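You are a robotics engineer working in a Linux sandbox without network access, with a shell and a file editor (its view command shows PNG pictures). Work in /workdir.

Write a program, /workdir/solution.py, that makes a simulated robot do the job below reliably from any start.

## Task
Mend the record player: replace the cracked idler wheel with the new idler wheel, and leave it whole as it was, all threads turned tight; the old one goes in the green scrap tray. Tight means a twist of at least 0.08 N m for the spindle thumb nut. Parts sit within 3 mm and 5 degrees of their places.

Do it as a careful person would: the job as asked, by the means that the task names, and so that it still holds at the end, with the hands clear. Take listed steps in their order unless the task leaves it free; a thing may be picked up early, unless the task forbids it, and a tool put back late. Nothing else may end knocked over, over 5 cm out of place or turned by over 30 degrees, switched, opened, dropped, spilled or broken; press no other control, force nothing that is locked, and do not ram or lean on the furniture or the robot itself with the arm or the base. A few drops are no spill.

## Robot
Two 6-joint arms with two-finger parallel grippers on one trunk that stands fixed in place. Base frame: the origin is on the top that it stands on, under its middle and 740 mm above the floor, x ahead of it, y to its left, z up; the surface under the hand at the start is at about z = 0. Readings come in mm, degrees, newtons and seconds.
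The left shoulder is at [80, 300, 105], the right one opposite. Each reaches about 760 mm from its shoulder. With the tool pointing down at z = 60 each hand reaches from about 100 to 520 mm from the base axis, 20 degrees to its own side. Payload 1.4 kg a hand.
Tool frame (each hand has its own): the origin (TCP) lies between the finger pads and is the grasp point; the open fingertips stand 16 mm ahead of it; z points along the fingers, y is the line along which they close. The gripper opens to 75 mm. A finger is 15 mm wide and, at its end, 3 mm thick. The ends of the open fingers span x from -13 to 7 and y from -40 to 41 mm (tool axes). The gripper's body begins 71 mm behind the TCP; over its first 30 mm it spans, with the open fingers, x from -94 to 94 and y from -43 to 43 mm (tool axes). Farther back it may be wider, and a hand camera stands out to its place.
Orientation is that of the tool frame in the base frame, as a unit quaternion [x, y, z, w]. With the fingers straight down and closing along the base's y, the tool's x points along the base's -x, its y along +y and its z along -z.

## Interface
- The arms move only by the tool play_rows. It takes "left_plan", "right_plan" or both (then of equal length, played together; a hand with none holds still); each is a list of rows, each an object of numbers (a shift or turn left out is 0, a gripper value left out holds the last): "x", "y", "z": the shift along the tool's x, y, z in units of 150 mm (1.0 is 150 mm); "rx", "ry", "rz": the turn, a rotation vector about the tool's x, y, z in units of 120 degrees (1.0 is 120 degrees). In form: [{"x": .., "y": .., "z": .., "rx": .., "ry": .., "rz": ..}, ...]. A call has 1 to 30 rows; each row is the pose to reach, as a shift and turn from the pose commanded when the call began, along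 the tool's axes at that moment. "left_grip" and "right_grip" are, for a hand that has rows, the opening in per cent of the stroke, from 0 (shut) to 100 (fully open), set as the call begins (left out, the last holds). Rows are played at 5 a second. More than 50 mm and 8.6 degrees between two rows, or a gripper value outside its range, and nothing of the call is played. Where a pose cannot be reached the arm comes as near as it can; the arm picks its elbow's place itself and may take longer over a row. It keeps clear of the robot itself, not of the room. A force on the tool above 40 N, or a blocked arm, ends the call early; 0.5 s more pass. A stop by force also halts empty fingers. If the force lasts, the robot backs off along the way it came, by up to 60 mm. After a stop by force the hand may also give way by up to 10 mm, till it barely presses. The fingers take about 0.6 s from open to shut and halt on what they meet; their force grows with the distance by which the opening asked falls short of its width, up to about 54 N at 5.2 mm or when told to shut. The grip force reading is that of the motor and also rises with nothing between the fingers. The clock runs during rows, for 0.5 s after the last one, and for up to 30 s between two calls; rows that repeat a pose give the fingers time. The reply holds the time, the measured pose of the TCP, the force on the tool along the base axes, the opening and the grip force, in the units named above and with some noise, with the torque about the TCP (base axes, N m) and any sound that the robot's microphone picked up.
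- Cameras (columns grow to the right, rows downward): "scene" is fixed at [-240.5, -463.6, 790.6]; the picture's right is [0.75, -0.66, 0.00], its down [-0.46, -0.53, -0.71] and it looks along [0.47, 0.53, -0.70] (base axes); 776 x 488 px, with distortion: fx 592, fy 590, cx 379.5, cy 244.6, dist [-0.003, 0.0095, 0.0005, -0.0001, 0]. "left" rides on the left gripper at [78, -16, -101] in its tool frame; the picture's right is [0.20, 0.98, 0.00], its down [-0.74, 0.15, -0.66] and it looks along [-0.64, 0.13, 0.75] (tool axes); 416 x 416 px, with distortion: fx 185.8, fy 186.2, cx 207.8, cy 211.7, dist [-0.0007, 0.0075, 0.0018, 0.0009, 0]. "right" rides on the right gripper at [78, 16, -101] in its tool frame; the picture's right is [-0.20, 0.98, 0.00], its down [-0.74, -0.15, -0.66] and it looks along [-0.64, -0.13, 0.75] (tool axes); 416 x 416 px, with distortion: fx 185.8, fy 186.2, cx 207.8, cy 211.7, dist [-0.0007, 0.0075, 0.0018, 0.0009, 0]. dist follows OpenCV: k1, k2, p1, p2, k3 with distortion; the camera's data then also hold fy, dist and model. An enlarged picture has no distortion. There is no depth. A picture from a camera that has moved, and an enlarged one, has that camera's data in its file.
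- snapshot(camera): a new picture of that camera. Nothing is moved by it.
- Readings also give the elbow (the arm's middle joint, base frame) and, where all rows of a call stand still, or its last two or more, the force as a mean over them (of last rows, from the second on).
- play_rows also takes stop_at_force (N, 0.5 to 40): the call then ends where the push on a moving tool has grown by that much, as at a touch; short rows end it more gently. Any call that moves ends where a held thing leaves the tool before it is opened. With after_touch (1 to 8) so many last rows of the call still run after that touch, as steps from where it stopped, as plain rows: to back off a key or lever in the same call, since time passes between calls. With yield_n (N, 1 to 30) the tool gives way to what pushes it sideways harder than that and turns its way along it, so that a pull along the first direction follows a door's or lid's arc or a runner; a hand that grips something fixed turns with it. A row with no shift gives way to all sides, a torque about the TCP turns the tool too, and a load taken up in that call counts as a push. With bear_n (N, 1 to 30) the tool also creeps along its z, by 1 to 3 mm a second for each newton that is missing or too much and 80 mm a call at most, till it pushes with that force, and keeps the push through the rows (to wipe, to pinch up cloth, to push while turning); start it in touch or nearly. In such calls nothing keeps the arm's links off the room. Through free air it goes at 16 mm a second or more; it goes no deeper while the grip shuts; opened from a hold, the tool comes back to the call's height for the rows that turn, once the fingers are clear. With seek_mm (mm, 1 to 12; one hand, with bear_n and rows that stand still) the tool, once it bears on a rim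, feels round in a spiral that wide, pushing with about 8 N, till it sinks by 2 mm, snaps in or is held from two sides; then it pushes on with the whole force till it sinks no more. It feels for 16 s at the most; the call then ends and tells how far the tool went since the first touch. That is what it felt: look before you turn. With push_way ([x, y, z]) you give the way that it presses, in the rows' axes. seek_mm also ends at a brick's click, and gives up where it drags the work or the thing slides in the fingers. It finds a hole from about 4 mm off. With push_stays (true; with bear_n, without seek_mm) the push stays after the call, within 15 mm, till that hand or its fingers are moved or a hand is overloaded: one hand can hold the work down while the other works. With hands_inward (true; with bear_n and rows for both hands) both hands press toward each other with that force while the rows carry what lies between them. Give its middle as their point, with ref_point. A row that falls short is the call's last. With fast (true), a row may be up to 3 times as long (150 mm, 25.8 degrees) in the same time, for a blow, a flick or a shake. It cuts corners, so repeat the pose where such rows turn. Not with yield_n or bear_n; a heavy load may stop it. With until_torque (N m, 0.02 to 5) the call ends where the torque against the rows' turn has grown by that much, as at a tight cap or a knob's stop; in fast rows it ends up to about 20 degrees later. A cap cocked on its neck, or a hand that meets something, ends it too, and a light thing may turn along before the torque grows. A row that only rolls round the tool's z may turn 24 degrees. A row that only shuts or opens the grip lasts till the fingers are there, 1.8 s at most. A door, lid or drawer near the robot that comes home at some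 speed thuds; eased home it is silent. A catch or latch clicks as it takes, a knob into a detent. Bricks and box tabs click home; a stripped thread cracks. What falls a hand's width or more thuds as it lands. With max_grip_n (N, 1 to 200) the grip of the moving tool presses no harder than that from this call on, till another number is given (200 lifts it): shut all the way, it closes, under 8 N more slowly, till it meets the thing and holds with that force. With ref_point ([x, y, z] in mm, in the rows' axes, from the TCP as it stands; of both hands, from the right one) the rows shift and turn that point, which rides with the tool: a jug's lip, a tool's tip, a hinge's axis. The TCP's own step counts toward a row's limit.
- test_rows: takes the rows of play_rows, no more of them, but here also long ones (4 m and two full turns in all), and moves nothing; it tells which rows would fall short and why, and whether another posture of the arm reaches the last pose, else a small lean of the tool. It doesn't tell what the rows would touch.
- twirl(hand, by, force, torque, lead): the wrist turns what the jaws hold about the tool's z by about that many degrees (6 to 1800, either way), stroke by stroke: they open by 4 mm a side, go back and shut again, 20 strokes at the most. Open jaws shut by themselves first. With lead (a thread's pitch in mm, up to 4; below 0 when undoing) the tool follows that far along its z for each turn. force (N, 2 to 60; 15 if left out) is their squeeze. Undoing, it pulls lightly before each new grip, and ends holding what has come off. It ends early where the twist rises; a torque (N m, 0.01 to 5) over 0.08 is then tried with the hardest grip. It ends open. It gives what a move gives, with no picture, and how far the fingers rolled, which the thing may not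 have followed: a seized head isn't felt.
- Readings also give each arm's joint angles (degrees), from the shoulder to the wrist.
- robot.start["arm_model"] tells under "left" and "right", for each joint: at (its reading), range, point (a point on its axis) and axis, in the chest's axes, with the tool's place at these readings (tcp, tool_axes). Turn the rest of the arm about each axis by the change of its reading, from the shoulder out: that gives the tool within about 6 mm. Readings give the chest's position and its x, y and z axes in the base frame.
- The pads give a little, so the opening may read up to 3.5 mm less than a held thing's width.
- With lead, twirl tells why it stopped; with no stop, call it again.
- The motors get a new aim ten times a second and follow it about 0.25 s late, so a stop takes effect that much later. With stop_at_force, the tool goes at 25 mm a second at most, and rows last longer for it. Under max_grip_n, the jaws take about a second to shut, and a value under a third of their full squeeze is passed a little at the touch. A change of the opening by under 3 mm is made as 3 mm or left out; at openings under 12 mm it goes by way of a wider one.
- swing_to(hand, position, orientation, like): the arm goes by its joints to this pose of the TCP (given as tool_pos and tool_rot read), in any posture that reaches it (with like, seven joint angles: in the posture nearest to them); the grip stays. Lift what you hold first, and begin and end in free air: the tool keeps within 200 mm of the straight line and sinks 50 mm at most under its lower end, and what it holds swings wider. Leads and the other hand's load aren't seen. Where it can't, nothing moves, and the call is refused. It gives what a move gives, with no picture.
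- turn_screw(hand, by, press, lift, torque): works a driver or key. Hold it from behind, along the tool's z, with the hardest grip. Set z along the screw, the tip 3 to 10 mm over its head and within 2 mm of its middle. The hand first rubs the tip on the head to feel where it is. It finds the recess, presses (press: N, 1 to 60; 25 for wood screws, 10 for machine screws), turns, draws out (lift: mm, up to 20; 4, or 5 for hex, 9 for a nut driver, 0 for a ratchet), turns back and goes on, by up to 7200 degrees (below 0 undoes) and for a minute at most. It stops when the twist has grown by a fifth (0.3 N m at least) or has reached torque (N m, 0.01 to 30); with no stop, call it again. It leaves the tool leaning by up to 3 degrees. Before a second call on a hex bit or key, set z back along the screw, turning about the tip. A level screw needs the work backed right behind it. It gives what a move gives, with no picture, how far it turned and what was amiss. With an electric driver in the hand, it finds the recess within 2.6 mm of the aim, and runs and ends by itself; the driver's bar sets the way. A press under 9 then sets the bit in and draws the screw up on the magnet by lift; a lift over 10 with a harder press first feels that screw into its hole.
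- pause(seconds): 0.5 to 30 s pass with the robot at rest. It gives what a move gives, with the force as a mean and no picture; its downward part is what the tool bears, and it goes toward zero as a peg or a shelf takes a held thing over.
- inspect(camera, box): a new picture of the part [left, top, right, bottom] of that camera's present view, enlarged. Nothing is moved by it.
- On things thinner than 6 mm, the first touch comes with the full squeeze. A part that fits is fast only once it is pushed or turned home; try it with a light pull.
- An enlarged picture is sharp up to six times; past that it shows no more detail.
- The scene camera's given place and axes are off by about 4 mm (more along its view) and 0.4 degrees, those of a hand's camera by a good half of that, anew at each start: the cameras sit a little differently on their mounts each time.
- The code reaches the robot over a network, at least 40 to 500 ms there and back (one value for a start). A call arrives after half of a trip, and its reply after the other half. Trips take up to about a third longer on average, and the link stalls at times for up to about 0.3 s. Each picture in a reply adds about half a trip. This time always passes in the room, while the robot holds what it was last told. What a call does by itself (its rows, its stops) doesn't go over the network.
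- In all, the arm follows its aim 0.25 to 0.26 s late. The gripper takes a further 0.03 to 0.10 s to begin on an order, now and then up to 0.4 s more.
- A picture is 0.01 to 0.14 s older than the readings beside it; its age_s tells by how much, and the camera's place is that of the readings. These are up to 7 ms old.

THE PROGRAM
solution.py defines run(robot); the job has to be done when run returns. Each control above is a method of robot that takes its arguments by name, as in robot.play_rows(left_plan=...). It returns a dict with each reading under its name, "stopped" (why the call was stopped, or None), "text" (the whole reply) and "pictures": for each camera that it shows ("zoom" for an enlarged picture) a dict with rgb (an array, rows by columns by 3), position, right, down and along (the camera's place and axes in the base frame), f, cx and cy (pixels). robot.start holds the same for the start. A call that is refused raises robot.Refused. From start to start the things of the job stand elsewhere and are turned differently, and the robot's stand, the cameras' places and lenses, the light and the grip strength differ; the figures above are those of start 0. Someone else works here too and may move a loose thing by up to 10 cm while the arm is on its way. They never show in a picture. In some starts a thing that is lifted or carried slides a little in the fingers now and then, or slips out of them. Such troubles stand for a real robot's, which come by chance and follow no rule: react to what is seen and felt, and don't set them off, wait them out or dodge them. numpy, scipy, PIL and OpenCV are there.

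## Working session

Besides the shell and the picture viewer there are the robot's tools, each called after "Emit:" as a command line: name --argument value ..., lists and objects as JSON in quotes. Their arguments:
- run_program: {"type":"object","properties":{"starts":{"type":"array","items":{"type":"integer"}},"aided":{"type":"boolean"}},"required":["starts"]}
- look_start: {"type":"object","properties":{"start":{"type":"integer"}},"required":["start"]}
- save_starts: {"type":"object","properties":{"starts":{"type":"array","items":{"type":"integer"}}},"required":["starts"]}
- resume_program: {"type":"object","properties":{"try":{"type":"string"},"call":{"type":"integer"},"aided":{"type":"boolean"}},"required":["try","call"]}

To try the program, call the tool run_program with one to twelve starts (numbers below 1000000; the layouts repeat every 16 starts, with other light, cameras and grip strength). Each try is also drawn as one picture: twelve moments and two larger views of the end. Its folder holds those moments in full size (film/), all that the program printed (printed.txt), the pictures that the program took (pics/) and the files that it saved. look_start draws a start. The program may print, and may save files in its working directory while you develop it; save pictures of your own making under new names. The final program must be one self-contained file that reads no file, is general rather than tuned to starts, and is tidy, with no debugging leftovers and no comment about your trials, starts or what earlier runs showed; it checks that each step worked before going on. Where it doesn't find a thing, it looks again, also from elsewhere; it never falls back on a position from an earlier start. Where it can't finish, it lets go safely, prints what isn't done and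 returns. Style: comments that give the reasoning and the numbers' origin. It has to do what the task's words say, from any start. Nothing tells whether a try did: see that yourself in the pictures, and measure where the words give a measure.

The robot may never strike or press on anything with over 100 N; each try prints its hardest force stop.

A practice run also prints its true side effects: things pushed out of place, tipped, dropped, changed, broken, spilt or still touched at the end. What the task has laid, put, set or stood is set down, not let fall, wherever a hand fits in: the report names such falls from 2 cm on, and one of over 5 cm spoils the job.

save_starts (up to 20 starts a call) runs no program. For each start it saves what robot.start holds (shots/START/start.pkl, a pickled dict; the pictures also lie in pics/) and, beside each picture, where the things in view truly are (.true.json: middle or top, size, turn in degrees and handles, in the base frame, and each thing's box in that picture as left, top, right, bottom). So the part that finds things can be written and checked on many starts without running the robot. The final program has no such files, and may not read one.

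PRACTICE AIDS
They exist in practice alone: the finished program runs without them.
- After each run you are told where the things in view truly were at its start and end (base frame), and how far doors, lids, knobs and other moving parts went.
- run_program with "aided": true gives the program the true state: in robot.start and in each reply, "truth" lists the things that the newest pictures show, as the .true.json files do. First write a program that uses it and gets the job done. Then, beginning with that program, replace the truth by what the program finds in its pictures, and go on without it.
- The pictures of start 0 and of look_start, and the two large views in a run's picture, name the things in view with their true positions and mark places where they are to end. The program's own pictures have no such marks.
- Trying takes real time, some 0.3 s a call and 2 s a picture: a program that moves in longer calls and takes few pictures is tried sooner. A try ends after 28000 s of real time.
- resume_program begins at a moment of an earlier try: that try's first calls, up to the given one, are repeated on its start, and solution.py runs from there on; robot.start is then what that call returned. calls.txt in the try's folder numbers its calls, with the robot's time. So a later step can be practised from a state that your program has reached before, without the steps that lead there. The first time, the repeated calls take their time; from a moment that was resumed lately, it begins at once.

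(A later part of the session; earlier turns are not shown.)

```bash
cd /workdir && ls runs | tail -20 && wc -l src/*.py && cat dev/mk.sh && grep -v '^\s*$' runs/033_start116/log.txt | cut -c1-170 | head -90
```

```text
029_start108
029_start109
029_start110
029_start111
029_start112
030_start113
030_start114
030_start115
030_start116
030_start117
030_start118
030_start119
030_start120
030_start121
030_start123
030_start124
030_start125
031_start116
032_start116
033_start116
  111 src/a_geometry.py
  155 src/b_vision.py
  181 src/c_things.py
  303 src/d_arm.py
  431 src/e_bench.py
  487 src/f_job.py
 1668 total
# usage: mk.sh [RUN CALL [experiment.py]] | mk.sh final
cd /workdir
if [ "$1" = final ]; then cat src/[a-z]_*.py | grep -v '#dev$' > solution.py
else cat src/[a-z]_*.py dev/wrap.py > solution.py
  if [ -n "$1" ] && [ "$1" != - ]; then echo "RESUME = ('$1', $2)" >> solution.py; else echo "RESUME = None" >> solution.py; fi
  if [ -n "$3" ]; then cat dev/$3 >> solution.py; fi
fi
python3 -m py_compile solution.py; date
528 0s === CHECKPOINT 9
529 0s   turn 0 slope 0 room 12.0 10
531 526s   find thumb nut [287.86 277.35   0.  ] [(array([291., 286.,   0.]), 1.0), (array([294., 412.,   0.]), 0.66), (array([367., 162.,   0.]), 0.61)]
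532 526s   measure thumb nut  share 0.76 [-3.08 -0.76  5.23  0.1  -0.18  0.  ]
533 526s   measure thumb nut 180 share 0.74 [-1.74 -0.55  1.2  -0.17  0.05  0.  ]
534 526s   measure thumb nut 90 share 0.34 [-2.95 -0.46 -0.64 -0.    0.   86.45]
535 526s   top? 0.73 0.070
536 526s   measure thumb nut  share 0.10 [ 0.16  0.64 -0.01 -0.01  0.03 -0.  ]
537 526s   measure thumb nut 180 share 0.09 [ 1.15 -1.73 -0.2   0.   -0.01 -0.  ]
538 526s   measure thumb nut 90 share 0.28 [-2.02 -1.73 -0.7   0.   -0.11  1.45]
539 526s   measure thumb nut  share 0.00 [ 0.  0.  0. -0. -0. -0.]
540 526s   measure thumb nut 180 share 0.00 [ 0.  0.  0. -0. -0. -0.]
541 526s   measure thumb nut 90 share 0.65 [ -1.99  -2.25   0.18   0.01   0.   -30.75]
541 526s   found thumb nut [289.67 285.25   0.  ] slope 180.0
542 526s   turn -0 slope 38 room -19.4 10
544 536s   measure thumb nut 180 share 0.77 [ 0.93  0.22  1.21 -0.12  0.66  0.  ]
546 538s   measure thumb nut 180 share 0.80 [-0.24 -0.51  0.18  0.08  0.37  0.  ]
548 539s   measure thumb nut 180 share 0.78 [-0.69 -0.48 -0.05  0.05  0.19  0.  ]
548 539s reach [ 1.16 -0.92  2.35 -0.14 -0.63  0.04]
550 541s   measure thumb nut 180 share 0.80 [ 0.11 -0.02  0.28  0.07  0.07  0.  ]
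550 541s reach [ 1.92 -0.86  1.66 -0.08 -0.2   0.  ]
552 543s   measure thumb nut 180 share 0.78 [ 0.07 -0.06  0.13  0.04  0.05  0.  ]
552 543s reach [ 0.33  0.95 -0.93 -0.02 -0.08  0.08]
553 545s shut thumb nut 22.1
554 545s   measure thumb nut 180 share 0.83 [ 2.7  -1.03 -0.11  0.11  0.16  0.  ]
554 545s   hold [-9.87  0.67 21.33]
555 547s lifted 17.2 of 15.0
555 547s tip -38.0 -103.76506346870809 [0.62 0.   0.79] [0.62 0.   0.79]
556 547s   turn 67 slope 38 room 10.8 10
558 552s   measure thumb nut -103.76506346870809 share 0.69 [-0.03 -0.03 -0.09 -0.08  0.03 -0.  ]
558 552s   hold [13.01 -0.03 26.93] slope 1.1
560 555s press 6.5 behind 6.2 load z -0.2 None [-0.1, 1.1, 5.0]
564 558s   turn 0 slope 0 room 12.0 10
566 563s   find thumb nut [287.71 278.65   0.  ] [(array([289., 284.,   0.]), 1.0), (array([291., 406.,   0.]), 0.68), (array([363., 165.,   0.]), 0.65)]
567 563s   measure thumb nut  share 0.31 [-1.17 -1.74  0.35 -0.   -0.05  0.  ]
568 563s   measure thumb nut 180 share 0.29 [ 1.44 -2.22  0.37  0.03  0.1   0.  ]
569 563s   measure thumb nut 90 share 0.92 [   0.16   -1.41   -1.76   -0.09   -0.09 -113.87]
569 563s   found thumb nut [288.87 282.24  -0.  ] slope 90.0
570 563s   turn 70 slope 0 room -7.2 10
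572 569s   measure thumb nut 90 share 0.73 [ 0.89  0.29 -1.66 -0.36  0.16 -0.  ]
574 571s   measure thumb nut 90 share 0.75 [ 0.4  -0.7   0.09 -0.22  0.1  -0.  ]
576 572s   measure thumb nut 90 share 0.76 [ 0.19 -1.28 -0.25 -0.11  0.05 -0.  ]
576 572s reach [ 0.99 -0.58  0.35 -0.01 -0.24  0.19]
577 574s shut thumb nut 22.4
578 574s   measure thumb nut 90 share 0.93 [-0.99  0.09 -0.14 -0.08  0.03 -0.  ]
578 574s   hold [-0.    0.18 18.76]
579 576s lifted 15.5 of 15.0
579 576s tip -38.0 -52.0376291433286 [1. 0. 0.] [ 1.   -0.01  0.  ]
580 576s   turn 79 slope 38 room 10.7 10
582 579s   measure thumb nut -52.0376291433286 share 0.76 [ 0.02 -0.03 -0.09 -0.07 -0.04 -0.  ]
582 579s   hold [ 3.87 -0.14 18.27] slope 0.9
584 582s press 6.5 behind 4.6 load z -1.8 None [-0.4, 0.9, 3.5]
588 586s   turn 0 slope 0 room 12.0 10
590 590s   find thumb nut [288.32 278.26   0.  ] [(array([289., 288.,   0.]), 1.0), (array([365., 164.,   0.]), 0.65), (array([291., 406.,   0.]), 0.64)]
591 590s   measure thumb nut  share 0.95 [1.62 0.55 0.61 0.02 0.2  0.  ]
592 590s   measure thumb nut 180 share 0.62 [ 1.36  0.48  1.47  0.02  0.01 -0.  ]
593 590s   measure thumb nut 90 share 0.33 [ 0.13  0.32 -0.49 -0.   -0.12  0.65]
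594 590s   top? 0.95 0.007
594 590s   found thumb nut [291.03 288.08   0.  ] slope 0.0
595 590s   turn 0 slope 0 room 12.0 10
597 597s   measure thumb nut  share 0.82 [ 0.05  0.23 -0.18  0.11  0.19 -0.  ]
599 598s   measure thumb nut  share 0.84 [ 0.36 -1.32  0.13  0.07  0.18  0.  ]
601 600s   measure thumb nut  share 0.86 [-0.05 -0.15  0.03  0.06  0.17  0.  ]
601 600s reach [-0.53 -0.47 -0.51  0.08  0.32  0.26]
602 602s shut thumb nut 23.5
603 602s   measure thumb nut  share 0.94 [-0.    0.01 -0.03 -0.01  0.04 -0.  ]
603 602s   hold [ 0.02  0.03 19.4 ]
604 603s lifted 15.1 of 15.0
606 607s   player left share 0.98 0.99 [-1.31 -0.13 -0.08  0.58  0.2  -0.38]
607 607s   measure spindle  share 0.61 [0.33 0.1  0.   0.   0.   0.  ]
607 607s spindle [-0.17  0.31]
608 607s   player left share 0.98 0.98 [-0.06 -0.12  0.05  0.06  0.05 -0.25]
609 607s   measure thumb nut  share 0.88 [-0.04  0.03 -0.13 -0.19  0.21 -0.  ]
609 607s   hold [-0.07 -0.   19.53] slope 1.3
611 611s   player left share 0.96 0.94 [-0.03  0.32 -0.39  0.11  0.13  0.35]
612 611s   measure thumb nut  share 0.90 [ 0.   -0.06  0.01 -0.06  0.14  0.  ]
612 611s   hold [-0.06  0.06 19.52] slope 0.3
612 611s align [ 1.27 -1.4   1.32 -0.03 -0.32  0.39]
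614 613s   player left share 0.96 0.94 [-0.22  0.01  0.17  0.    0.01  0.03]
615 613s   measure thumb nut  share 0.93 [-0.05 -0.03  0.1   0.01  0.03  0.  ]
615 613s   hold [-0.01  0.05 19.42] slope 0.0
615 613s align [-0.56 -0.7  -0.24 -0.01  0.01  0.2 ]
617 615s   player left share 0.96 0.94 [ 0.15  0.06  0.17 -0.02  0.05  0.01]
618 615s   measure thumb nut  share 0.90 [-0.   -0.04 -0.   -0.06  0.09  0.  ]
618 615s   hold [-0.01  0.08 19.42] slope 0.2
618 615s align [ 0.63  0.41  2.27 -0.13 -0.09  0.04]
620 618s   player left share 0.96 0.93 [ 1.38  0.1   0.04 -0.07 -0.03  0.21]
621 618s   measure thumb nut  share 0.93 [ 0.09  0.28 -0.52  0.08  0.28 -0.  ]
621 618s   hold [-0.32  0.1  19.93] slope 0.4
621 618s entered 2.4 [-0.29  0.18  0.16  0.34]
```

```bash
cd /workdir && cat src/f_job.py
```

```text
# ------------------------------------------------------------------------------ the job

STROKE_ROLL = 100  # the wrist rolls 118 degrees either way; the rest is for its errors
TIGHT = 0.25       # N m: the 0.08 asked for, and what friction and noise add to the reading at most
STROKES = 24       # twice what the thread's six turns take
MAX_LEAN = 38      # from 43 degrees on the hand's body would meet the bench
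ATTEMPTS = 8
PARKING = {"left": (240, 270), "right": (160, -130)}  # open bench on each arm's side of the player


class Job(Bench):
    """The steps of the repair.  Each can be begun again from whatever a setback left."""

    # ---- taking and putting down

    @staticmethod
    def grasp_pose(part, hand):
        """The hand, turned as it is, with its pads on the part and its lowest corner at the height for that."""
        hand = inv(part.pose) @ hand
        lowest = apply(hand, [(x, 0, FINGERTIP) for x in (-6, 7)])[:, 2].min()
        return part.pose @ frame(*-apply(hand, PAD)[:2], part.tips - lowest) @ hand

    def choose_grasp(self, arm, part):
        """Beside the robot or the leaflet there is room only at another lean.  What has failed comes last."""
        choices, tilt = [], attitude(part.pose) @ frame(yaw=-bearing(part.pose[:3, 0]))
        limit = MAX_LEAN if part.tilt else 30
        for lean in np.unique((part.lean + np.arange(-40, 41, 5)).clip(-limit, limit)):
            for cost, pose in self.turns(arm, lambda yaw: self.grasp_pose(part, tilt @ hand_frame(yaw, lean))):
                hold = inv(pose) @ part.pose @ part.posture
                cost += 3 * (lean != part.lean) + abs(lean_of(hold) - part.lean) / 5
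                cost += 5 * sum(norm(arm.gap(pose, tried)) < 30 for tried in part.tried)
                cost += 20 * abs(pose[2, 1])  # the hand comes straight down, so both fingers should be level
                if slope(pose) > 179 - MAX_LEAN and abs(hold[1, 2]) < 0.09:  # and the pads go on its rim
                    choices.append((cost, pose))
        return self.best_pose(arm, choices, part.opening, but=part)

    def close_on(self, arm, part):
        arm.shut(part.squeeze)
        LOG("shut", part.name, arm.width) #dev
        if not part.width - 4.5 < arm.width < part.width + 2:
            raise Setback(f"the fingers did not close on the {part.name}")

    def confirm(self, arm, thing, search=12):
        if not self.locate(arm, thing, search):
            raise Setback(f"the {thing.name} is not where it was")

    def grip(self, arm, part):
        """Grips a part where it rests, and measures how it is held."""
        if not part.mounted:
            self.find(arm, part)
        hand = self.choose_grasp(arm, part)
        if hand is None:
            raise Setback(f"the {part.name} is out of reach")
        part.tried.append(hand)
        self.travel(arm, raised(hand, 30), part.opening)
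        self.confirm(arm, part, search=20)
        arm.move(raised(self.grasp_pose(part, hand), 12), step=10)
        self.confirm(arm, part)
        for _ in range(4):
            arm.approach(self.grasp_pose(part, hand))
            self.confirm(arm, part)
            gap = arm.gap(arm.pose, self.grasp_pose(part, hand))
            LOG("reach", gap) #dev
            if norm(gap[:2]) < 1.5 and abs(gap[2]) < 1.2:
                break
        if norm(gap[:3]) > 4:
            raise Setback(f"the hand does not get to the {part.name}")
        self.close_on(arm, part)
        part.tried.clear()
        # While it still rests, its height is known, so one picture fixes how it is held.
        self.locate(arm, part, search=6)
        self.take_up(arm, part)

    def take_up(self, arm, part):
        arm.part, arm.hold, arm.trim = part, inv(arm.pose) @ part.pose, np.zeros(6)
        part.pose, part.mounted, part.propped = None, False, False
        LOG("  hold", (inv(arm.hold))[:3, 3]) #dev

    def height_of_load(self, arm):
        return (arm.pose @ arm.hold)[2, 3]

    def pick(self, part):
        """Has a part in its hand, lifted clear of its pin.  Returns that arm."""
        arm = self.arms[part.side]
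        for _ in range(5):
            if arm.part is not part:
                self.grip(arm, part)
                self.lift(arm)
            if not part.tilt:
                part.may_have_tumbled = False
                return arm
            self.tip_over(arm)
        raise Setback(f"the {part.name} does not come upright")

    def tip_over(self, arm):
        """Puts a tumbled part down with the hand leaning the other way, so that it topples toward upright."""
        part = arm.part
        own = arm.hold @ part.posture
        lean = np.clip(lean_of(own), -MAX_LEAN, MAX_LEAN)
        part.lay(lean_of(own) - lean)
        middle = (0, 0, part.height / 2)
        arm.hold = frame(*apply(own, middle)) @ inv(hand_frame(0, lean)) @ frame(*-apply(part.posture, middle))
        LOG("tip", lean, part.tilt, (arm.hold @ part.posture)[:3, 2], own[:3, 2]) #dev
        self.put_aside(arm)

    def pick_squarely(self, part):
        """Fitting needs the usual grip; a part held at another lean is put down in the open and taken anew."""
        arm = self.pick(part)
        if abs(lean_of(arm.hold) - part.lean) > 4:
            self.put_aside(arm)
        return self.pick(part)

    def lift(self, arm):
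        part, start, height = arm.part, arm.pose, self.height_of_load(arm)
        on_pin = self.is_over_pin(part, start @ arm.hold, 5) and height > DECK_Z
        rise = max(part.entry + 10 - height if on_pin else 0, min(15, LOOK_HEIGHT - start[2, 3]), 0)
        for extra in (0, 12):  # 10 N more for a clip that sits tight
            arm.move(raised(start, rise + extra), step=5)
            LOG("lifted %.1f of %.1f" % (self.height_of_load(arm) - height, rise)) #dev
            if not on_pin or self.height_of_load(arm) > min(height + rise - 8, part.entry):
                return
        self.let_go(arm)
        raise Setback(f"the {part.name} does not come off")

    def load_at(self, arm, place, yaw):
        """The tool's pose that has the load upright at a place."""
        heading = bearing(inv(arm.hold)[:3, 1]) - 90
        return frame(*place, yaw - heading) @ inv(arm.hold)

    def bring(self, arm, place, above):
        """Carries the load over a place.  Returns a yaw with room to let go there, or None."""
        arm.offset = arm.surveyed  # what the last look added to that holds only where it was taken
        pose = self.best_pose(arm, self.turns(arm, lambda yaw: self.load_at(arm, place, yaw)), arm.part.width + 12)
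        if pose is None:
            return None
        self.travel(arm, raised(pose, above))
        return arm.outward(pose) + arm.roll(pose)

    def press(self, arm, goal, lag):
        """Lowers the hand toward a goal and past it, until it is held `lag` mm behind its command.

        The arm is a spring of about 0.8 N/mm, which tells a touch better than the force readings."""
        depth = lag + 2
        for _ in range(4):
            arm.move(raised(goal, -depth), step=4)
            behind = arm.pose[2, 3] - (goal[2, 3] - depth)
            LOG("press %.1f" % depth, "behind %.1f" % behind, "load z %.1f" % self.height_of_load(arm), arm.reply.get("heard"), arm.reply[arm.side + "_wrist_force"]) #dev
            if behind > lag:
                return
            depth += lag + 2 - behind
        raise Setback(f"the {arm.part.name} found nothing to rest on")

    def let_go(self, arm):
        part = arm.part
        arm.relax()
        pose = arm.pose @ arm.hold
        arm.open(part.width + 12)
        part.pose = frame(*pose[:3, 3], bearing(pose[:3, 0]))

    def set_down(self, arm, place, yaw):
        part = arm.part
        self.check_hold(arm)
        goal = self.load_at(arm, place, yaw)
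        arm.move(raised(goal, 8), step=12)
        self.press(arm, goal, 4.5)
        self.let_go(arm)
        part.pose[2, 3] = place[2]
        arm.move(raised(arm.pose, 30), step=8)

    def park(self, arm, place):
        yaw = self.bring(arm, place, 20)
        if yaw is None:
            raise Trouble(f"there is no place to put the {arm.part.name} down")
        if place[2] > DECK_Z - 10:
            self.look(arm)
        self.set_down(arm, place, yaw)

    def put_aside(self, arm):
        # The clip waits on the deck, from where it cannot fall far, out of the right hand's way.
        on_deck = apply(self.player.pose, (-35, -40, DECK_Z))
        self.park(arm, on_deck if arm.part is self.clip else self.free_place(arm, arm.part.radius))

    def free_place(self, arm, radius, taken=()):
        """The roomiest place on the bench before an arm."""
        places = grid((*PARKING[arm.side], 16), 100, 5)
        room = np.min([solid.distance(places) for solid in self.obstacles() + list(taken)], 0) - radius
        # A part may overhang the bench's edge, but its middle keeps well back from it.
        room = np.minimum(room, BENCH_LEFT - 25 - radius / 4 - places[:, 1])
        # Near the arm's foot or the trunk, the hand would meet the robot itself.
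        for centre in (arm.pivots[0, :2], (0, 0)):
            room = np.minimum(room, norm(places[:, :2] - centre, axis=1) - 160)
        return places[room.argmax()] * [1, 1, 0]

    # ---- fitting a part on its pin

    def start_on_pin(self, arm, yaw, bite):
        """Gets the load's bore `bite` mm onto its pin."""
        part = arm.part
        # The pins' tips guide it in from 1.5 mm off.  After two misses it tries all round.
        for aside in ((0, 0), (0, 0), (1.2, 0), (-1.2, 0), (0, 1.2), (0, -1.2), (2.2, 0), (-2.2, 0)):
            def at(height):
                return self.load_at(arm, apply(self.on_pin(part, height, yaw), (*aside, 0)), yaw)

            self.watch_load(arm)
            for _ in range(5):
                arm.approach(at(part.entry + 4))
                self.watch_load(arm)
                gap = arm.gap(arm.pose @ arm.hold, at(part.entry + 4) @ arm.hold)
                LOG("align", gap) #dev
                if norm(gap[:2]) < 0.8:
                    break
            arm.move(at(part.entry - 8), step=2)
            self.watch_load(arm)
            LOG("entered %.1f" % (part.entry - self.height_of_load(arm)), arm.gap(arm.pose @ arm.hold, at(0) @ arm.hold)[[0, 1, 3, 4]]) #dev
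            if self.height_of_load(arm) < part.entry - bite and self.is_over_pin(part, arm.pose @ arm.hold, 2.5):
                return
            arm.move(at(part.entry + 12), step=5)
        raise Setback(f"the {part.name} does not go on")

    def watch_load(self, arm):
        self.look(arm)
        self.check_hold(arm)

    def fit_part(self, arm, part, snaps=False):
        """Puts a part on its pin, presses it home, and looks."""
        seat, arm.heard = self.on_pin(part, part.seat)[:3, 3], ""
        if part.mounted:
            if part.pose[2, 3] < part.seat + 2 and not snaps:
                return
            self.grip(arm, part)
            yaw = arm.outward(arm.pose) + arm.roll(arm.pose)
        else:
            yaw = self.bring(self.pick_squarely(part), seat, part.entry + 14 - part.seat)
            if yaw is None:
                self.put_aside(arm)
                raise Setback(f"the {part.name} needs another grip")
            self.start_on_pin(arm, yaw, 3.5)
        for lag in (22, 32) if snaps else (5,):  # for the clip some 20 N and, if need be, 28 N
            self.press(arm, self.load_at(arm, seat, yaw), lag)
            if not snaps or "snap" in arm.heard:
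                break
        else:
            raise Setback(f"the {part.name} does not snap on")
        self.let_go(arm)
        arm.move(raised(arm.pose, 15), step=8)
        if not self.is_on_pin(arm, part, [part.pose[2, 3], part.seat]) or part.pose[2, 3] > part.seat + 2:
            raise Setback(f"the {part.name} is not home")
        LOG("seated %.1f" % (part.pose[2, 3] - part.seat), arm.heard) #dev
        part.pose = self.on_pin(part, part.seat)

    # ---- the thumb nut

    def nut_pose(self, roll, rise=0):
        hand = hand_frame(self.arms["left"].outward(self.nut.pose) + roll, 0)
        return raised(self.grasp_pose(self.nut, hand), rise)

    def see_nut(self, arm):
        if not self.is_on_pin(arm, self.nut, [self.nut.pose[2, 3]]):
            self.nut.mounted = False
            raise Setback("the thumb nut is not on the spindle")

    def grip_nut(self, arm, roll):
        """Rolls the open hand round to one end of a stroke and grips the nut on the spindle."""
        arm.play([arm.aim] + arm.aims_through([self.nut_pose(roll, 7)], turn=24), opening=44, fast=True)
        for _ in range(3):
            arm.approach(self.nut_pose(roll))
            self.see_nut(arm)
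            gap = arm.gap(arm.pose, self.nut_pose(roll))
            LOG("at nut z %.2f" % self.nut.pose[2, 3], gap) #dev
            # Any lower and the fingertips would take the platter's hub with them.
            if norm(gap[:2]) < 2 and -2.5 < gap[2] < 2:
                break
        self.close_on(arm, self.nut)

    def come_to_nut(self, arm, roll):
        self.travel(arm, self.nut_pose(roll, 25), 44)
        self.look(arm)

    def unscrew(self, arm):
        nut = self.nut
        self.come_to_nut(arm, -STROKE_ROLL)
        for _ in range(STROKES):
            self.grip_nut(arm, -STROKE_ROLL)
            hold = inv(arm.pose) @ nut.pose
            arm.play(arm.aims_through([self.nut_pose(STROKE_ROLL, 0.5)], turn=20), fast=True)
            if nut.pose[2, 3] < nut.seat + 4.3:  # the thread is 6 mm long
                continue
            # A pull of some 10 N: a free nut follows it by 9 mm, one on its thread by what the pads give.
            before = arm.pose
            arm.move(raised(before, 11), step=6)
            LOG("pull %.1f" % (arm.pose[2, 3] - before[2, 3]), arm.reply["left_wrist_force"]) #dev
            if arm.pose[2, 3] - before[2, 3] > 6.5:
                nut.pose = arm.pose @ hold
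                self.take_up(arm, nut)
                return self.lift(arm)
            arm.relax()
        raise Trouble("the thumb nut does not come off")

    def start_nut(self, arm):
        nut = self.nut
        # From this high the camera sees the spindle's tip under the nut.
        top = self.on_pin(nut, SPINDLE_TOP + 30)
        yaw = arm.outward(top) + STROKE_ROLL
        self.pick_squarely(nut)
        arm.offset = arm.surveyed
        self.travel(arm, self.load_at(arm, top[:3, 3], yaw))
        self.find_spindle(arm)
        self.start_on_pin(arm, yaw, 1.2)
        nut.pose, nut.mounted, arm.part = self.on_pin(nut, self.height_of_load(arm)), True, None
        arm.relax()

    def stroke(self, arm, feeling):
        """Turns the gripped nut down by one stroke.  Returns after how many degrees it stalled, if it did.

        On a seated nut the pads slip from knurl to knurl, 45 degrees apart, and bear a twist only on the
        way up each.  So the twist is read at rest after every 18 degrees, and not left to a torque stop."""
        push = (arm.pose - self.nut_pose(STROKE_ROLL))[2, 3] - 3.5  # some 3 N make the thread catch
        aims = arm.aims_through([self.nut_pose(STROKE_ROLL, push), self.nut_pose(-STROKE_ROLL, push)], turn=20)
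        for piece in [aims[:2], *([aim] for aim in aims[2:])] if feeling else [aims]:
            stopped = arm.play(piece, fast=True)
            LOG("stroke", stopped, "roll %.0f" % arm.roll(arm.pose), "twist %.2f" % arm.reply["left_wrist_torque"][2], arm.width) #dev
            if arm.reply[arm.side + "_wrist_torque"][2] > TIGHT:
                return STROKE_ROLL - arm.roll(arm.pose)
            if stopped:
                break
        return None

    def turn_home(self, arm):
        """Screws the gripped nut down until it stalls, and from a fresh grip stalls again at once."""
        nut, stalled = self.nut, False
        for _ in range(STROKES):
            stall = self.stroke(arm, feeling=stalled or nut.pose[2, 3] < nut.seat + 1.2)
            arm.relax()
            if stalled and stall is not None and stall < 60:
                return True
            stalled = stall is not None
            self.grip_nut(arm, STROKE_ROLL)
        return False

    # ---- the steps

    def get_ready(self):
        for arm in self.arms.values():
            arm.swing(arm.solve(arm.home, arm.joints))
            arm.open(STROKE)
            arm.calibrate()
            LOG("mount", untwist(inv(inv(arm.lens.pose) @ arm.forward(Arm(self.robot, arm.side).joints)[0]) @ arm.mount)) #dev

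    def remove_nut(self, arm):
        if self.nut.mounted:
            self.unscrew(arm)
        for_platter = Solid.drum(self.platter.radius, (0, 40), self.free_place(arm, self.platter.radius))
        self.park(self.pick(self.nut), self.free_place(arm, self.nut.radius, [for_platter]))

    def remove_platter(self, arm):
        self.put_aside(self.pick(self.platter))

    def remove_clip(self, arm):
        self.put_aside(self.pick(self.clip))

    def scrap_old_wheel(self, arm):
        wheel = self.old_wheel
        self.find(arm, self.tray)
        if not wheel.mounted and arm.part is not wheel:
            self.find(arm, wheel)
            if self.is_in_tray(wheel) and self.choose_grasp(arm, wheel) is None:
                return  # it fell into a corner of the tray, where the fingers cannot lay it any better
        yaw = self.bring(self.pick(wheel), apply(self.tray.pose, (0, 0, TRAY_FLOOR)), 40)
        if yaw is None:
            raise Setback("the hand has no room over the scrap tray")
        self.confirm(arm, self.tray, search=25)
        self.set_down(arm, apply(self.tray.pose, (0, 0, TRAY_FLOOR)), yaw)
        self.confirm(arm, wheel)
        if not self.is_in_tray(wheel):
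            raise Setback("the cracked wheel is not in the scrap tray")

    def fit_new_wheel(self, arm):
        self.fit_part(arm, self.new_wheel)

    def fit_clip(self, arm):
        self.fit_part(arm, self.clip, snaps=True)

    def fit_platter(self, arm):
        self.fit_part(arm, self.platter)

    def screw_on(self, arm):
        if self.nut.mounted:
            self.come_to_nut(arm, STROKE_ROLL)
            self.grip_nut(arm, STROKE_ROLL)
        else:
            self.start_nut(arm)
            CHECKPOINT(self, "nut entered") #dev
        tight = self.turn_home(arm)
        arm.open(44)
        arm.move(raised(arm.pose, 15), step=8)
        self.see_nut(arm)
        LOG("nut ends at %.2f" % self.nut.pose[2, 3], tight) #dev
        if self.nut.pose[2, 3] > self.nut.seat + 2.5:  # it is cocked, or has not caught the thread
            self.unscrew(arm)
            raise Setback("the thumb nut does not go home")
        if not tight:
            raise Trouble("the thumb nut does not come tight")

    # ---- seeing it through

    def back_off(self, arm):
        """Frees a hand from whatever it is at, keeping its load if it still has one."""
        arm.recover()
        if arm.part:
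            arm.shut(arm.part.squeeze)
            self.lift(arm)
        else:
            if arm.width > 5:  # it may be shut on something
                arm.open(min(arm.width + 12, STROKE))
            arm.move(raised(arm.pose, np.clip(LOOK_HEIGHT - arm.pose[2, 3], 0, 35)), step=8)
        arm.recover()
        arm.offset = arm.surveyed

    def take_stock(self, arm):
        """After a setback: a part that got loose has either slid down its pin or lies about."""
        loose = [part for part in self.parts if part.pose is not None and not part.mounted]
        at_pin = [part for part in loose if self.is_over_pin(part, part.pose, 12)]
        for part in loose:
            part.pose = frame(*self.resting_places(part, part.pose[None, :3, 3])[0])
            if isinstance(part, SmallPart):
                part.may_have_tumbled = True
                part.lay(0)
        if at_pin or self.player_missed:
            self.regain_player(arm)
        for part in at_pin:
            self.is_on_pin(arm, part, part.seat + np.array([0, 3, 6]))

    def persist(self, step, arm):
        """Does a step with one arm, or with both if that is None, and repeats it after a setback."""
        for attempt in range(ATTEMPTS):
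            try:
                if arm is None:
                    return step()
                if attempt:
                    self.back_off(arm)
                    self.take_stock(arm)
                self.withdraw(but=arm)
                return step(arm)
            except (Setback, self.robot.Refused) as setback:
                LOG("SETBACK", setback) #dev
                reason = setback
        raise Trouble(reason)

    def give_up(self, arm):
        """Puts down what the hand holds and takes it out of the way."""
        for _ in range(3):
            try:
                self.back_off(arm)
                if arm.part:
                    self.put_aside(arm)
                return self.travel(arm, arm.home)
            except (Setback, Trouble, self.robot.Refused) as trouble:
                print(f"The {arm.side} hand is not clear yet: {trouble}.")

    def mend(self, first=0):
        left, right = self.arms.values()
        steps = [("get the hands ready", self.get_ready, None),
                 ("find the record player", self.survey, None),
                 ("take the thumb nut off", self.remove_nut, left),
                 ("take the platter off", self.remove_platter, left),
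                 ("take the idler clip off", self.remove_clip, left),
                 ("put the cracked wheel into the scrap tray", self.scrap_old_wheel, right),
                 ("fit the new wheel", self.fit_new_wheel, right),
                 ("fit the idler clip", self.fit_clip, left),
                 ("fit the platter", self.fit_platter, left),
                 ("screw the thumb nut tight", self.screw_on, left),
                 ("take the hands clear", self.withdraw, None)]
        for done, (_, step, arm) in enumerate(steps):
            if done < first: continue #dev
            CHECKPOINT(self, done) #dev
            try:
                self.persist(step, arm)
            except Trouble as trouble:
                print(f"Stopped, since {trouble}.  Not done: {'; '.join(name for name, _, _ in steps[done:])}.")
                for hand in [arm] if arm else [left, right]:
                    self.give_up(hand)
                return
        print("The record player is mended.")


def run(robot):
    Job(robot).mend()
```

```bash
cd /workdir && cat src/a_geometry.py src/b_vision.py src/c_things.py
```

```text
"""Mend the record player: put the new idler wheel in and the cracked one into the scrap tray.

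Order of work, from the leaflet: thumb nut off, platter off, idler clip off, wheels changed,
then clip, platter and nut back on.  The left hand does nut, platter and clip; the right hand,
on whose side the new wheel and the tray stand, changes the wheels.

The arms' readings are millimetres and degrees off, so they only serve to get near.  Each grasp
and each fit is steered by the hand's own camera, which sees fingers, part and player at once.
Units are mm, degrees and newtons; a pose is a 4 x 4 matrix; a part's origin is the middle of
its underside.
"""
import cv2
import numpy as np
from scipy.optimize import least_squares
from scipy.spatial import ConvexHull
from scipy.spatial.transform import Rotation

inv = np.linalg.inv
norm = np.linalg.norm


class Trouble(Exception):
    """The job cannot go on."""


class Setback(Exception):
    """A step failed in a way that looking again and repeating it can mend."""


# ----------------------------------------------------------------------------- geometry

def twist(six):
    """The pose for a shift and a rotation vector."""
    pose = np.eye(4)
    pose[:3, :3] = Rotation.from_rotvec(np.array(six[3:], float), degrees=True).as_matrix()
    pose[:3, 3] = six[:3]
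    return pose


def untwist(pose):
    return np.r_[pose[:3, 3], Rotation.from_matrix(pose[:3, :3]).as_rotvec(degrees=True)]


def frame(x=0, y=0, z=0, yaw=0):
    return twist([x, y, z, 0, 0, yaw])


def from_axes(axes, position):
    pose = np.eye(4)
    pose[:3, :3] = Rotation.from_matrix(np.transpose(axes)).as_matrix()
    pose[:3, 3] = position
    return pose


def apply(pose, points):
    return np.asarray(points, float) @ pose[:3, :3].T + pose[:3, 3]


def bearing(vector):
    return np.degrees(np.arctan2(vector[1], vector[0]))


def wrap(angle):
    return (angle + 180) % 360 - 180


def slope(pose):
    """The angle between the pose's z and the vertical."""
    return np.degrees(np.arccos(np.clip(pose[2, 2], -1, 1)))


def attitude(pose):
    return frame(*-pose[:3, 3]) @ pose


def ring(radius, z, angles, centre=(0, 0)):
    a = np.radians(angles)
    return np.c_[centre[0] + radius * np.cos(a), centre[1] + radius * np.sin(a), np.full(len(a), z)]


class Solid:
    """A convex body that can hide things from a camera or be in the hand's way."""

    def __init__(self, corners):
        self.corners = np.array(corners, float)
        self.planes = np.unique(ConvexHull(self.corners).equations.round(6), axis=0)

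    @classmethod
    def box(cls, xs, ys, zs):
        return cls([(x, y, z) for x in xs for y in ys for z in zs])

    @classmethod
    def drum(cls, radius, zs, centre=(0, 0)):
        return cls(np.vstack([ring(radius, z, np.arange(0, 360, 18), centre) for z in zs]))

    def moved(self, pose):
        return Solid(apply(pose, self.corners))

    def distance(self, points):
        """Negative inside; outside it errs on the short side."""
        return (points @ self.planes[:, :3].T + self.planes[:, 3]).max(-1)

    def hides(self, points, eye):
        start = points @ self.planes[:, :3].T + self.planes[:, 3]
        gain = self.planes[:, :3] @ eye + self.planes[:, 3] - start
        cross = -start / np.where(np.abs(gain) < 1e-9, 1e-9, gain)
        enters = np.where(gain <= -1e-9, cross, 0).max(1)
        leaves = np.where(gain > -1e-9, cross, 1).min(1)
        return np.maximum(enters, 0) < np.minimum(leaves, 1)


# ------------------------------------------------------------------------------- vision

# Mixes of red, green and blue that are higher inside an edge than outside it.
LIGHT = np.array([0.25, 0.6, 0.15])
DARK = -LIGHT
YELLOW = np.array([0.6, 0.4, -1.0])
NO_BLUE = np.array([0.0, 0.0, -1.0])
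BROWN = np.array([1.0, -1.0, 0.0])
GREEN = np.array([-0.6, 1.0, -0.4])
ANY = np.zeros(3)  # stands for any change of colour


class Picture:
    """A picture and its pinhole.  All that are measured in come from inspect, without distortion."""

    def __init__(self, shot):
        self.pose = from_axes([shot["right"], shot["down"], shot["along"]], shot["position"])
        self.focal = np.array([shot["f"], shot.get("fy", shot["f"])])
        self.centre = np.array([shot["cx"], shot["cy"]]) - 0.5  # array indices name pixel middles
        self.size = np.array(shot["rgb"].shape[1::-1])
        self.image = cv2.GaussianBlur(shot["rgb"].astype(np.float32), (0, 0), 0.8)

    def pixels(self, points):
        return points[..., :2] / np.maximum(points[..., 2:], 1e-3) * self.focal + self.centre

    def shows(self, pixels):
        return ((pixels > 3) & (pixels < self.size - 4)).all(-1)

    def colours(self, pixels):
        at = np.clip(pixels, -9, 9999).astype(np.float32)
        return cv2.remap(self.image, at[..., 0], at[..., 1], cv2.INTER_LINEAR,
                         borderMode=cv2.BORDER_REPLICATE)


# An edge list has a row for each sample: point, direction along, direction outward, colour mix.

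def arc(radius, z, mix, count, span=(0, 360), centre=(0, 0)):
    angles = span[0] + (np.arange(count) + 0.5) * (span[1] - span[0]) / count
    return np.stack([ring(radius, z, angles, centre), ring(1, 0, angles + 90), ring(1, 0, angles),
                     np.tile(mix, (count, 1))], 1)


def line(start, end, outward, mix, count):
    along = np.subtract(end, start)
    points = start + along * ((np.arange(count) + 0.5) / count)[:, None]
    return np.stack(np.broadcast_arrays(points, along / norm(along), np.array(outward), mix), 1)


def move_edges(pose, edges):
    return np.concatenate([apply(pose, edges[:, :1]), apply(attitude(pose), edges[:, 1:3]), edges[:, 3:]], 1)


def silhouette(eye, bottom, top, count, centre=(0, 0)):
    """Outline of an upright drum from above: near side of its foot, far side of its top.

    bottom and top are (radius, height, colour mix); returns those two arcs."""
    away = eye[:2] - centre
    toward = bearing(away)
    half = np.degrees(np.arccos(min(1, bottom[0] / norm(away))))
    near = arc(*bottom, int(count * half / 180), (toward - 0.85 * half, toward + 0.85 * half), centre)
    far = arc(*top, count - len(near), (toward + 1.1 * half, toward + 360 - 1.1 * half), centre)
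    return [near, far]


def match(picture, pose, edges, reach):
    """Looks across each edge, `reach` pixels either way, for a step in its colour mix.

    Returns where the steps are, the directions of search and a weight from their strength."""
    point, along, outward, mix = edges.transpose(1, 0, 2)
    pixel = picture.pixels(apply(pose, point))
    tangent = picture.pixels(apply(pose, point + 0.1 * along)) - pixel
    tangent /= norm(tangent, axis=1, keepdims=True) + 1e-12
    normal = tangent[:, ::-1] * [-1, 1]
    out = picture.pixels(apply(pose, point + 0.1 * outward)) - pixel
    normal *= np.sign((out * normal).sum(1, keepdims=True))
    steps = np.arange(-reach - 1, reach + 1.01, 0.5)
    across = pixel[:, None] + steps[:, None] * normal[:, None]
    # Three parallel profiles average the grain out.
    profile = sum(picture.colours(across + side * tangent[:, None]) for side in (-1.5, 0, 1.5)) / 3
    change, steps = profile[:, :-2] - profile[:, 2:], steps[1:-1]
    drop = np.where(mix.any(1, keepdims=True), (change * mix[:, None]).sum(2), norm(change, axis=2) / 2)
    peak = np.zeros(drop.shape, bool)
    peak[:, 1:-1] = (drop[:, 1:-1] >= drop[:, :-2]) & (drop[:, 1:-1] > drop[:, 2:])
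    best = (drop * peak * np.exp(-0.5 * (steps / (0.8 * reach)) ** 2)).argmax(1).clip(1, len(steps) - 2)
    rows = np.arange(len(best))
    before, top, after = (drop[rows, best + k] for k in (-1, 0, 1))
    shift = steps[best] + 0.25 * np.clip((before - after) / np.minimum(before - 2 * top + after, -1e-6), -1, 1)
    # A step of 2 grey levels stands out of the grain; from 10 on all steps are equally sure.
    weight = np.where(peak[rows, best] & (top > 2), np.minimum(top / 10, 1), 0)
    return pixel + shift[:, None] * normal, normal, weight


def fit(picture, guess, outline, blockers, spread, reaches):
    """Refines a thing's pose in the camera's frame until its edges lie on those in the picture.

    outline(eye) lists the edges seen from a place, blockers are solids in the camera's frame,
    spread says how far each of the six coordinates may be from the guess, and reaches are the
    widths of search in turn.  Returns the pose and the share of the edges in view that it meets."""
    pose, stiffness = guess, np.diag(1 / np.square(spread))
    for reach in reaches:
        edges = np.vstack(outline(inv(pose)[:3, 3]))
        seen = apply(pose, edges[:, 0])
        in_view = (seen[:, 2] > 20) & picture.shows(picture.pixels(seen))
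        for solid in blockers:  # they stand in keeping with the guess
            in_view &= ~solid.hides(apply(guess, edges[:, 0]), np.zeros(3))
        edges = edges[in_view]
        if len(edges) < 20:
            return guess, 0.0
        found, normal, strength = match(picture, pose, edges, reach)

        def misses(trial):
            return ((picture.pixels(apply(trial, edges[:, 0])) - found) * normal).sum(1)

        for scale in (reach / 2, reach / 4, reach / 6, reach / 6):
            miss = misses(pose)
            change = np.stack([misses(pose @ twist(step)) - miss for step in 0.01 * np.eye(6)], 1) / 0.01
            weight = strength / (1 + (miss / max(scale, 0.5)) ** 2) ** 2  # false matches fade out
            pull = change.T @ (weight * miss) + stiffness @ untwist(inv(guess) @ pose)
            pose = pose @ twist(-np.linalg.solve(change.T @ (change * weight[:, None]) + stiffness, pull))
    return pose, np.mean((np.abs(misses(pose)) < max(1.0, reach / 3)) & (strength > 0))


def scan(picture, view, thing, places, attitudes):
    """Coarse search: tries a thing at each place in each attitude.  Returns the poses with their scores.

    view takes base points to the camera's frame.  The score, at most 1, is the mean contrast
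    across the thing's marks, sampled inside and outside.  Taken between logarithms it depends on
    neither exposure nor colour cast; a ratio of e^0.4 = 1.5 counts in full."""
    def score(batch, turn):
        point, _, outward = apply(turn, thing.marks[:, :3]).transpose(1, 0, 2)
        inside, outside = (picture.pixels(apply(view, batch[:, None] + point + side * thing.gap * outward))
                           for side in (-1, 1))
        ratio = np.log((picture.colours(inside) + 6) / (picture.colours(outside) + 6))
        contrast = np.clip((ratio * thing.marks[:, 3]).sum(2) / 0.4, -1, 1)
        return (contrast * picture.shows(inside) * picture.shows(outside)).mean(1)

    batches = np.array_split(places, len(places) // 5000 + 1)
    scores = np.array([np.concatenate([score(batch, turn) for batch in batches]) for turn in attitudes])
    best = scores.max(0)
    found = []
    while len(found) < 3 and best.max() > 0:
        k = best.argmax()
        near = norm(places - places[k], axis=1) < 15
        plateau = near & (best > best[k] - 0.02) & (places[:, 2] == places[k, 2])  # a strong contrast saturates
        found.append((frame(*places[plateau].mean(0)) @ attitudes[scores[:, k].argmax()], best[k]))
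        best = np.where(near, 0, best)
    return found


def grid(centre, half, pitch):
    """Places in a square round the centre, at its height."""
    steps = np.arange(-(half // pitch), half // pitch + 1) * pitch
    return np.array([(x, y, 0) for x in steps for y in steps]) + centre


# ------------------------------------------------------------------------ the things

# The player's frame has its origin on the bench under the spindle, and x toward the tone arm.
# All sizes here were measured in the hand cameras' pictures.
DECK_X, DECK_Y, DECK_Z = (-88.0, 152.0), (-99.5, 90.5), 57.8
SPINDLE, SPINDLE_TOP = (0.0, 0.0), 112.0
POST, POST_TOP = (38.0, -38.0), 79.5  # the idler wheel's post
MOTOR = (14.6, -38.0)
KNOB = (-72.1, -81.7)

PLAYER_SOLIDS = [
    Solid.box((-93, 157), (-104.5, 95.5), (0, DECK_Z - 1)),  # case
    Solid.box((113, 139), (-92, 86), (80, 101)),             # tone arm
    Solid.box((110, 142), (52, 84), (57, 85)),               # its bearing
    Solid.drum(11, (57, 72), KNOB),
    Solid.drum(8.5, (57, 69.5), SPINDLE),
    Solid.drum(3.7, (69, 100), SPINDLE),
    Solid.drum(1, (100, SPINDLE_TOP - 0.5), SPINDLE),        # slim, so that its own edges show
    Solid.drum(2.7, (57, POST_TOP), POST),
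    Solid.drum(2.7, (59, 73), MOTOR),
]
TRAY_HALF, TRAY_FLOOR, TRAY_TOP = (50.0, 42.5), 4.0, 22.0

# The robot keeps clear of itself only by its readings, which can be a centimetre off.
# So its trunk is drawn that much too thick here.
STAND_SOLIDS = [
    Solid.drum(57, (0, 55)),    # the trunk's foot
    Solid.drum(45, (55, 110)),  # its turret, and the pole that leans back from there
    Solid(np.vstack([ring(32, z, range(0, 360, 30), (x, 0)) for x, z in ((0, 95), (-160, 548))])),
    *[Solid.box((15, 105), (y - 105, y + 105), (0, 15)) for y in (-300, 300)],  # the arms' plates
    *[Solid.drum(30, (0, 130), (60, y)) for y in (-300, 300)],                  # and their feet
]
BENCH_LEFT = 400.0  # the bench ends flush with the left arm's plate


def border(xs, ys, z, mix, pitch):
    """The four sides of a rectangle, short of its rounded corners: low x, high x, low y, high y."""
    (x0, x1), (y0, y1) = xs, ys
    sides = [((x0, y0 + 6), (x0, y1 - 6), (-1, 0, 0)), ((x1, y0 + 6), (x1, y1 - 6), (1, 0, 0)),
             ((x0 + 6, y0), (x1 - 6, y0), (0, -1, 0)), ((x0 + 6, y1), (x1 - 6, y1), (0, 1, 0))]
    return [line(np.r_[a, z], np.r_[b, z], outward, mix, int(norm(np.subtract(a, b)) / pitch))
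            for a, b, outward in sides]


def deck_outline(eye):
    return border(DECK_X, DECK_Y, DECK_Z, LIGHT, 4) + [
        arc(7.1, 58.2, DARK, 24, (60, 300), MOTOR),
        *silhouette(eye, (9, DECK_Z, NO_BLUE), (9, 70, NO_BLUE), 36, SPINDLE)]


def tray_outline(eye):
    """A far wall's rim stands out against the bench, a near one's against the shade inside."""
    a, b = TRAY_HALF
    near = eye[0] < -a, eye[0] > a, eye[1] < -b, eye[1] > b
    outer = border((-a, a), (-b, b), TRAY_TOP - 0.5, GREEN, 3)
    inner = border((2.7 - a, a - 2.7), (2.7 - b, b - 2.7), TRAY_TOP - 0.3, DARK, 5)
    return [inner[side] if near[side] else outer[side] for side in range(4)]


def nut_outline(eye):
    # Only its top face is free of knurls.  Brass mirrors its surroundings, so that may be light or dark.
    return [arc(11.7, 11, ANY, 72), arc(3.3, 11, ANY, 24)]


def spindle_outline(eye):
    """The steel tip against the platter's cream hub; the origin is the middle of its top."""
    toward = bearing(eye)
    sides = [line(*ring(3, 0, [angle]) - [(0, 0, 6), (0, 0, 1.5)], ring(1, 0, [angle])[0], -YELLOW, 12)
             for angle in (toward - 90, toward + 90)]
    return sides + [arc(2.2, 0, -YELLOW, 20, (toward + 130, toward + 230))]


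def clip_outline(eye):
    # Between the fingers its top lies in shade, where only the lack of blue is left of the yellow.
    return silhouette(eye, (7.1, 0, YELLOW), (6.1, 10.2, NO_BLUE), 60) + [arc(2.7, 10.1, -YELLOW, 12)]


def tumbled_outline(eye, foot, top, height, bore):
    """Nut or clip from any side.  Only its top is chamfered, which tells the two ends apart."""
    toward, half = bearing(eye), np.degrees(np.arccos(min(1, foot / norm(eye[:2]))))
    edges = [line(*ring(foot, 0, [angle]) + [(0, 0, 1), (0, 0, height - 2)], ring(1, 0, [angle])[0], YELLOW, 10)
             for angle in (toward - half, toward + half)]
    for radius, z, outward in ((foot, 0, -1), (top, height, 1)):
        facing = (eye[2] - z) * outward / norm(eye)
        if facing > 0.1:  # the more of a face is in view, the more its crisp bore counts
            edges += [arc(radius, z, ANY, 40), arc(bore, z, ANY, int(60 * facing))]
        else:
            edges.append(arc(radius, z, YELLOW, 24, (toward - 0.85 * half, toward + 0.85 * half)))
            edges[-1][:, 2, 2] = outward
    return edges


def platter_outline(eye):
    return [arc(75.1, 26, DARK, 120), *silhouette(eye, (19.05, 27.2, LIGHT), (19.1, 39.5, LIGHT), 72)]


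def old_wheel_outline(eye):
    # Its grey tyre is now lighter and now darker than what lies behind; the brown disc is sure.
    return [arc(15, 8, BROWN, 72)]


def new_wheel_outline(eye):
    return [arc(15, 8, LIGHT, 72), arc(2.8, 10.2, DARK, 12), *silhouette(eye, (20, 0.6, DARK), (20, 7.8, DARK), 48)]


class Thing:
    """Something to be found: outline is for the fine fit, marks and gap for the coarse scan."""

    def __init__(self, name, radius, outline, marks, gap, solids):
        self.name, self.radius, self.outline, self.solids = name, radius, outline, solids
        self.marks, self.gap = np.vstack(marks), gap
        self.freedom = (10, 10, 4, 1, 1, 0.01)  # how far from its guessed pose on the bench it may seem
        self.pose = None  # in the base frame, as last seen; None while unknown or in a hand
        self.propped = False  # whether a fall has left it aslant on something
        self.may_have_tumbled, self.tilt, self.posture = False, 0, np.eye(4)  # see SmallPart


class Part(Thing):
    """A round part with a bore, which goes on a pin of the player."""

    def __init__(self, name, outline, marks, gap, drums, *, side, width, tips, squeeze, lean, pin, seat, entry,
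                 play=0.2):
        # The solids stay a little inside the true shape, so that they do not hide its own edges.
        super().__init__(name, drums[0][0], outline, marks, gap,
                         [Solid.drum(radius - 0.9, (low + 0.7, high - 0.7)) for radius, low, high in drums])
        self.height = drums[-1][2]
        self.side = side        # the hand that handles it
        self.width = width      # of what the fingers close on
        self.opening = width + 18
        self.tips = tips        # height of the fingertips over its underside
        self.squeeze = squeeze  # N
        self.lean = lean        # of the hand from the vertical; it spares the wrist's pitch joint
        self.pin = pin
        self.seat = seat        # its height when it is home
        self.entry = entry      # its height when the bore's mouth meets the pin's tip
        self.play = play        # how far off its pin it may seem; a crisp outline needs no such help
        self.mounted = False    # whether it is on its pin, home or not
        self.tried = []         # the hand's poses at which the present grip has failed


class SmallPart(Part):
    """A part so squat that a fall can leave it on its side or overturned.

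    Its pose is then that of an upright frame beneath its middle, and posture leads from there to its own."""

    def __init__(self, *arguments, rims, **details):
        super().__init__(*arguments, **details)
        self.rims, self.upright = rims, (self.outline, self.marks, self.solids)

    def lay(self, tilt):
        """Takes it to be tipped about y: by 90 degrees it is on its side, by 180 overturned."""
        middle = abs(twist([0, 0, 0, 0, tilt, 0])[2, :3]) @ (self.radius, 0, self.height / 2)
        self.tilt, self.posture = tilt, twist([0, 0, middle, 0, tilt, 0]) @ frame(z=-self.height / 2)
        outline, marks, solids = self.upright
        self.outline = self.outline_as_laid if tilt else outline
        self.marks = move_edges(frame(z=middle - self.height / 2), marks)
        self.solids = [solid.moved(self.posture) for solid in solids]

    def outline_as_laid(self, eye):
        return [move_edges(self.posture, edges)
                for edges in tumbled_outline(apply(inv(self.posture), eye), *self.rims)]


def make_parts():
    wheel = dict(drums=[(20, 0, 8), (6, 7, 10)], side="right", width=40, tips=1.5, squeeze=40, lean=10,
                 pin=POST, seat=61.0, entry=POST_TOP)
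    return (
        SmallPart("thumb nut", nut_outline, [arc(13, 6, YELLOW, 16)], 6, [(12.5, 0, 11)], rims=(12.3, 11.7, 11, 3.3),
                  side="left", width=25, tips=3.0, squeeze=40, lean=0, pin=SPINDLE, seat=104.3, entry=SPINDLE_TOP,
                  play=3),
        # The platter's bore begins 8 mm above its rim.
        Part("platter", platter_outline, [arc(21, 34, LIGHT, 16), arc(76, 26, DARK, 24)], 8,
             [(78.5, 0, 26), (19, 25, 40)], side="left", width=38, tips=29.5, squeeze=60, lean=6,
             pin=SPINDLE, seat=62.0, entry=SPINDLE_TOP - 8),
        SmallPart("idler clip", clip_outline, [arc(8.5, 5, YELLOW, 16)], 4, [(7, 0, 10)], rims=(6.8, 5.9, 10.1, 2.65),
                  side="left", width=14, tips=2.5, squeeze=60, lean=0, pin=POST, seat=71.5, entry=POST_TOP),
        Part("cracked wheel", old_wheel_outline, [arc(15, 8, BROWN, 24)], 3, **wheel),
        Part("new wheel", new_wheel_outline, [arc(14.7, 8, LIGHT, 24), arc(20.5, 6, DARK, 16)], 2.8, **wheel),
    )
```

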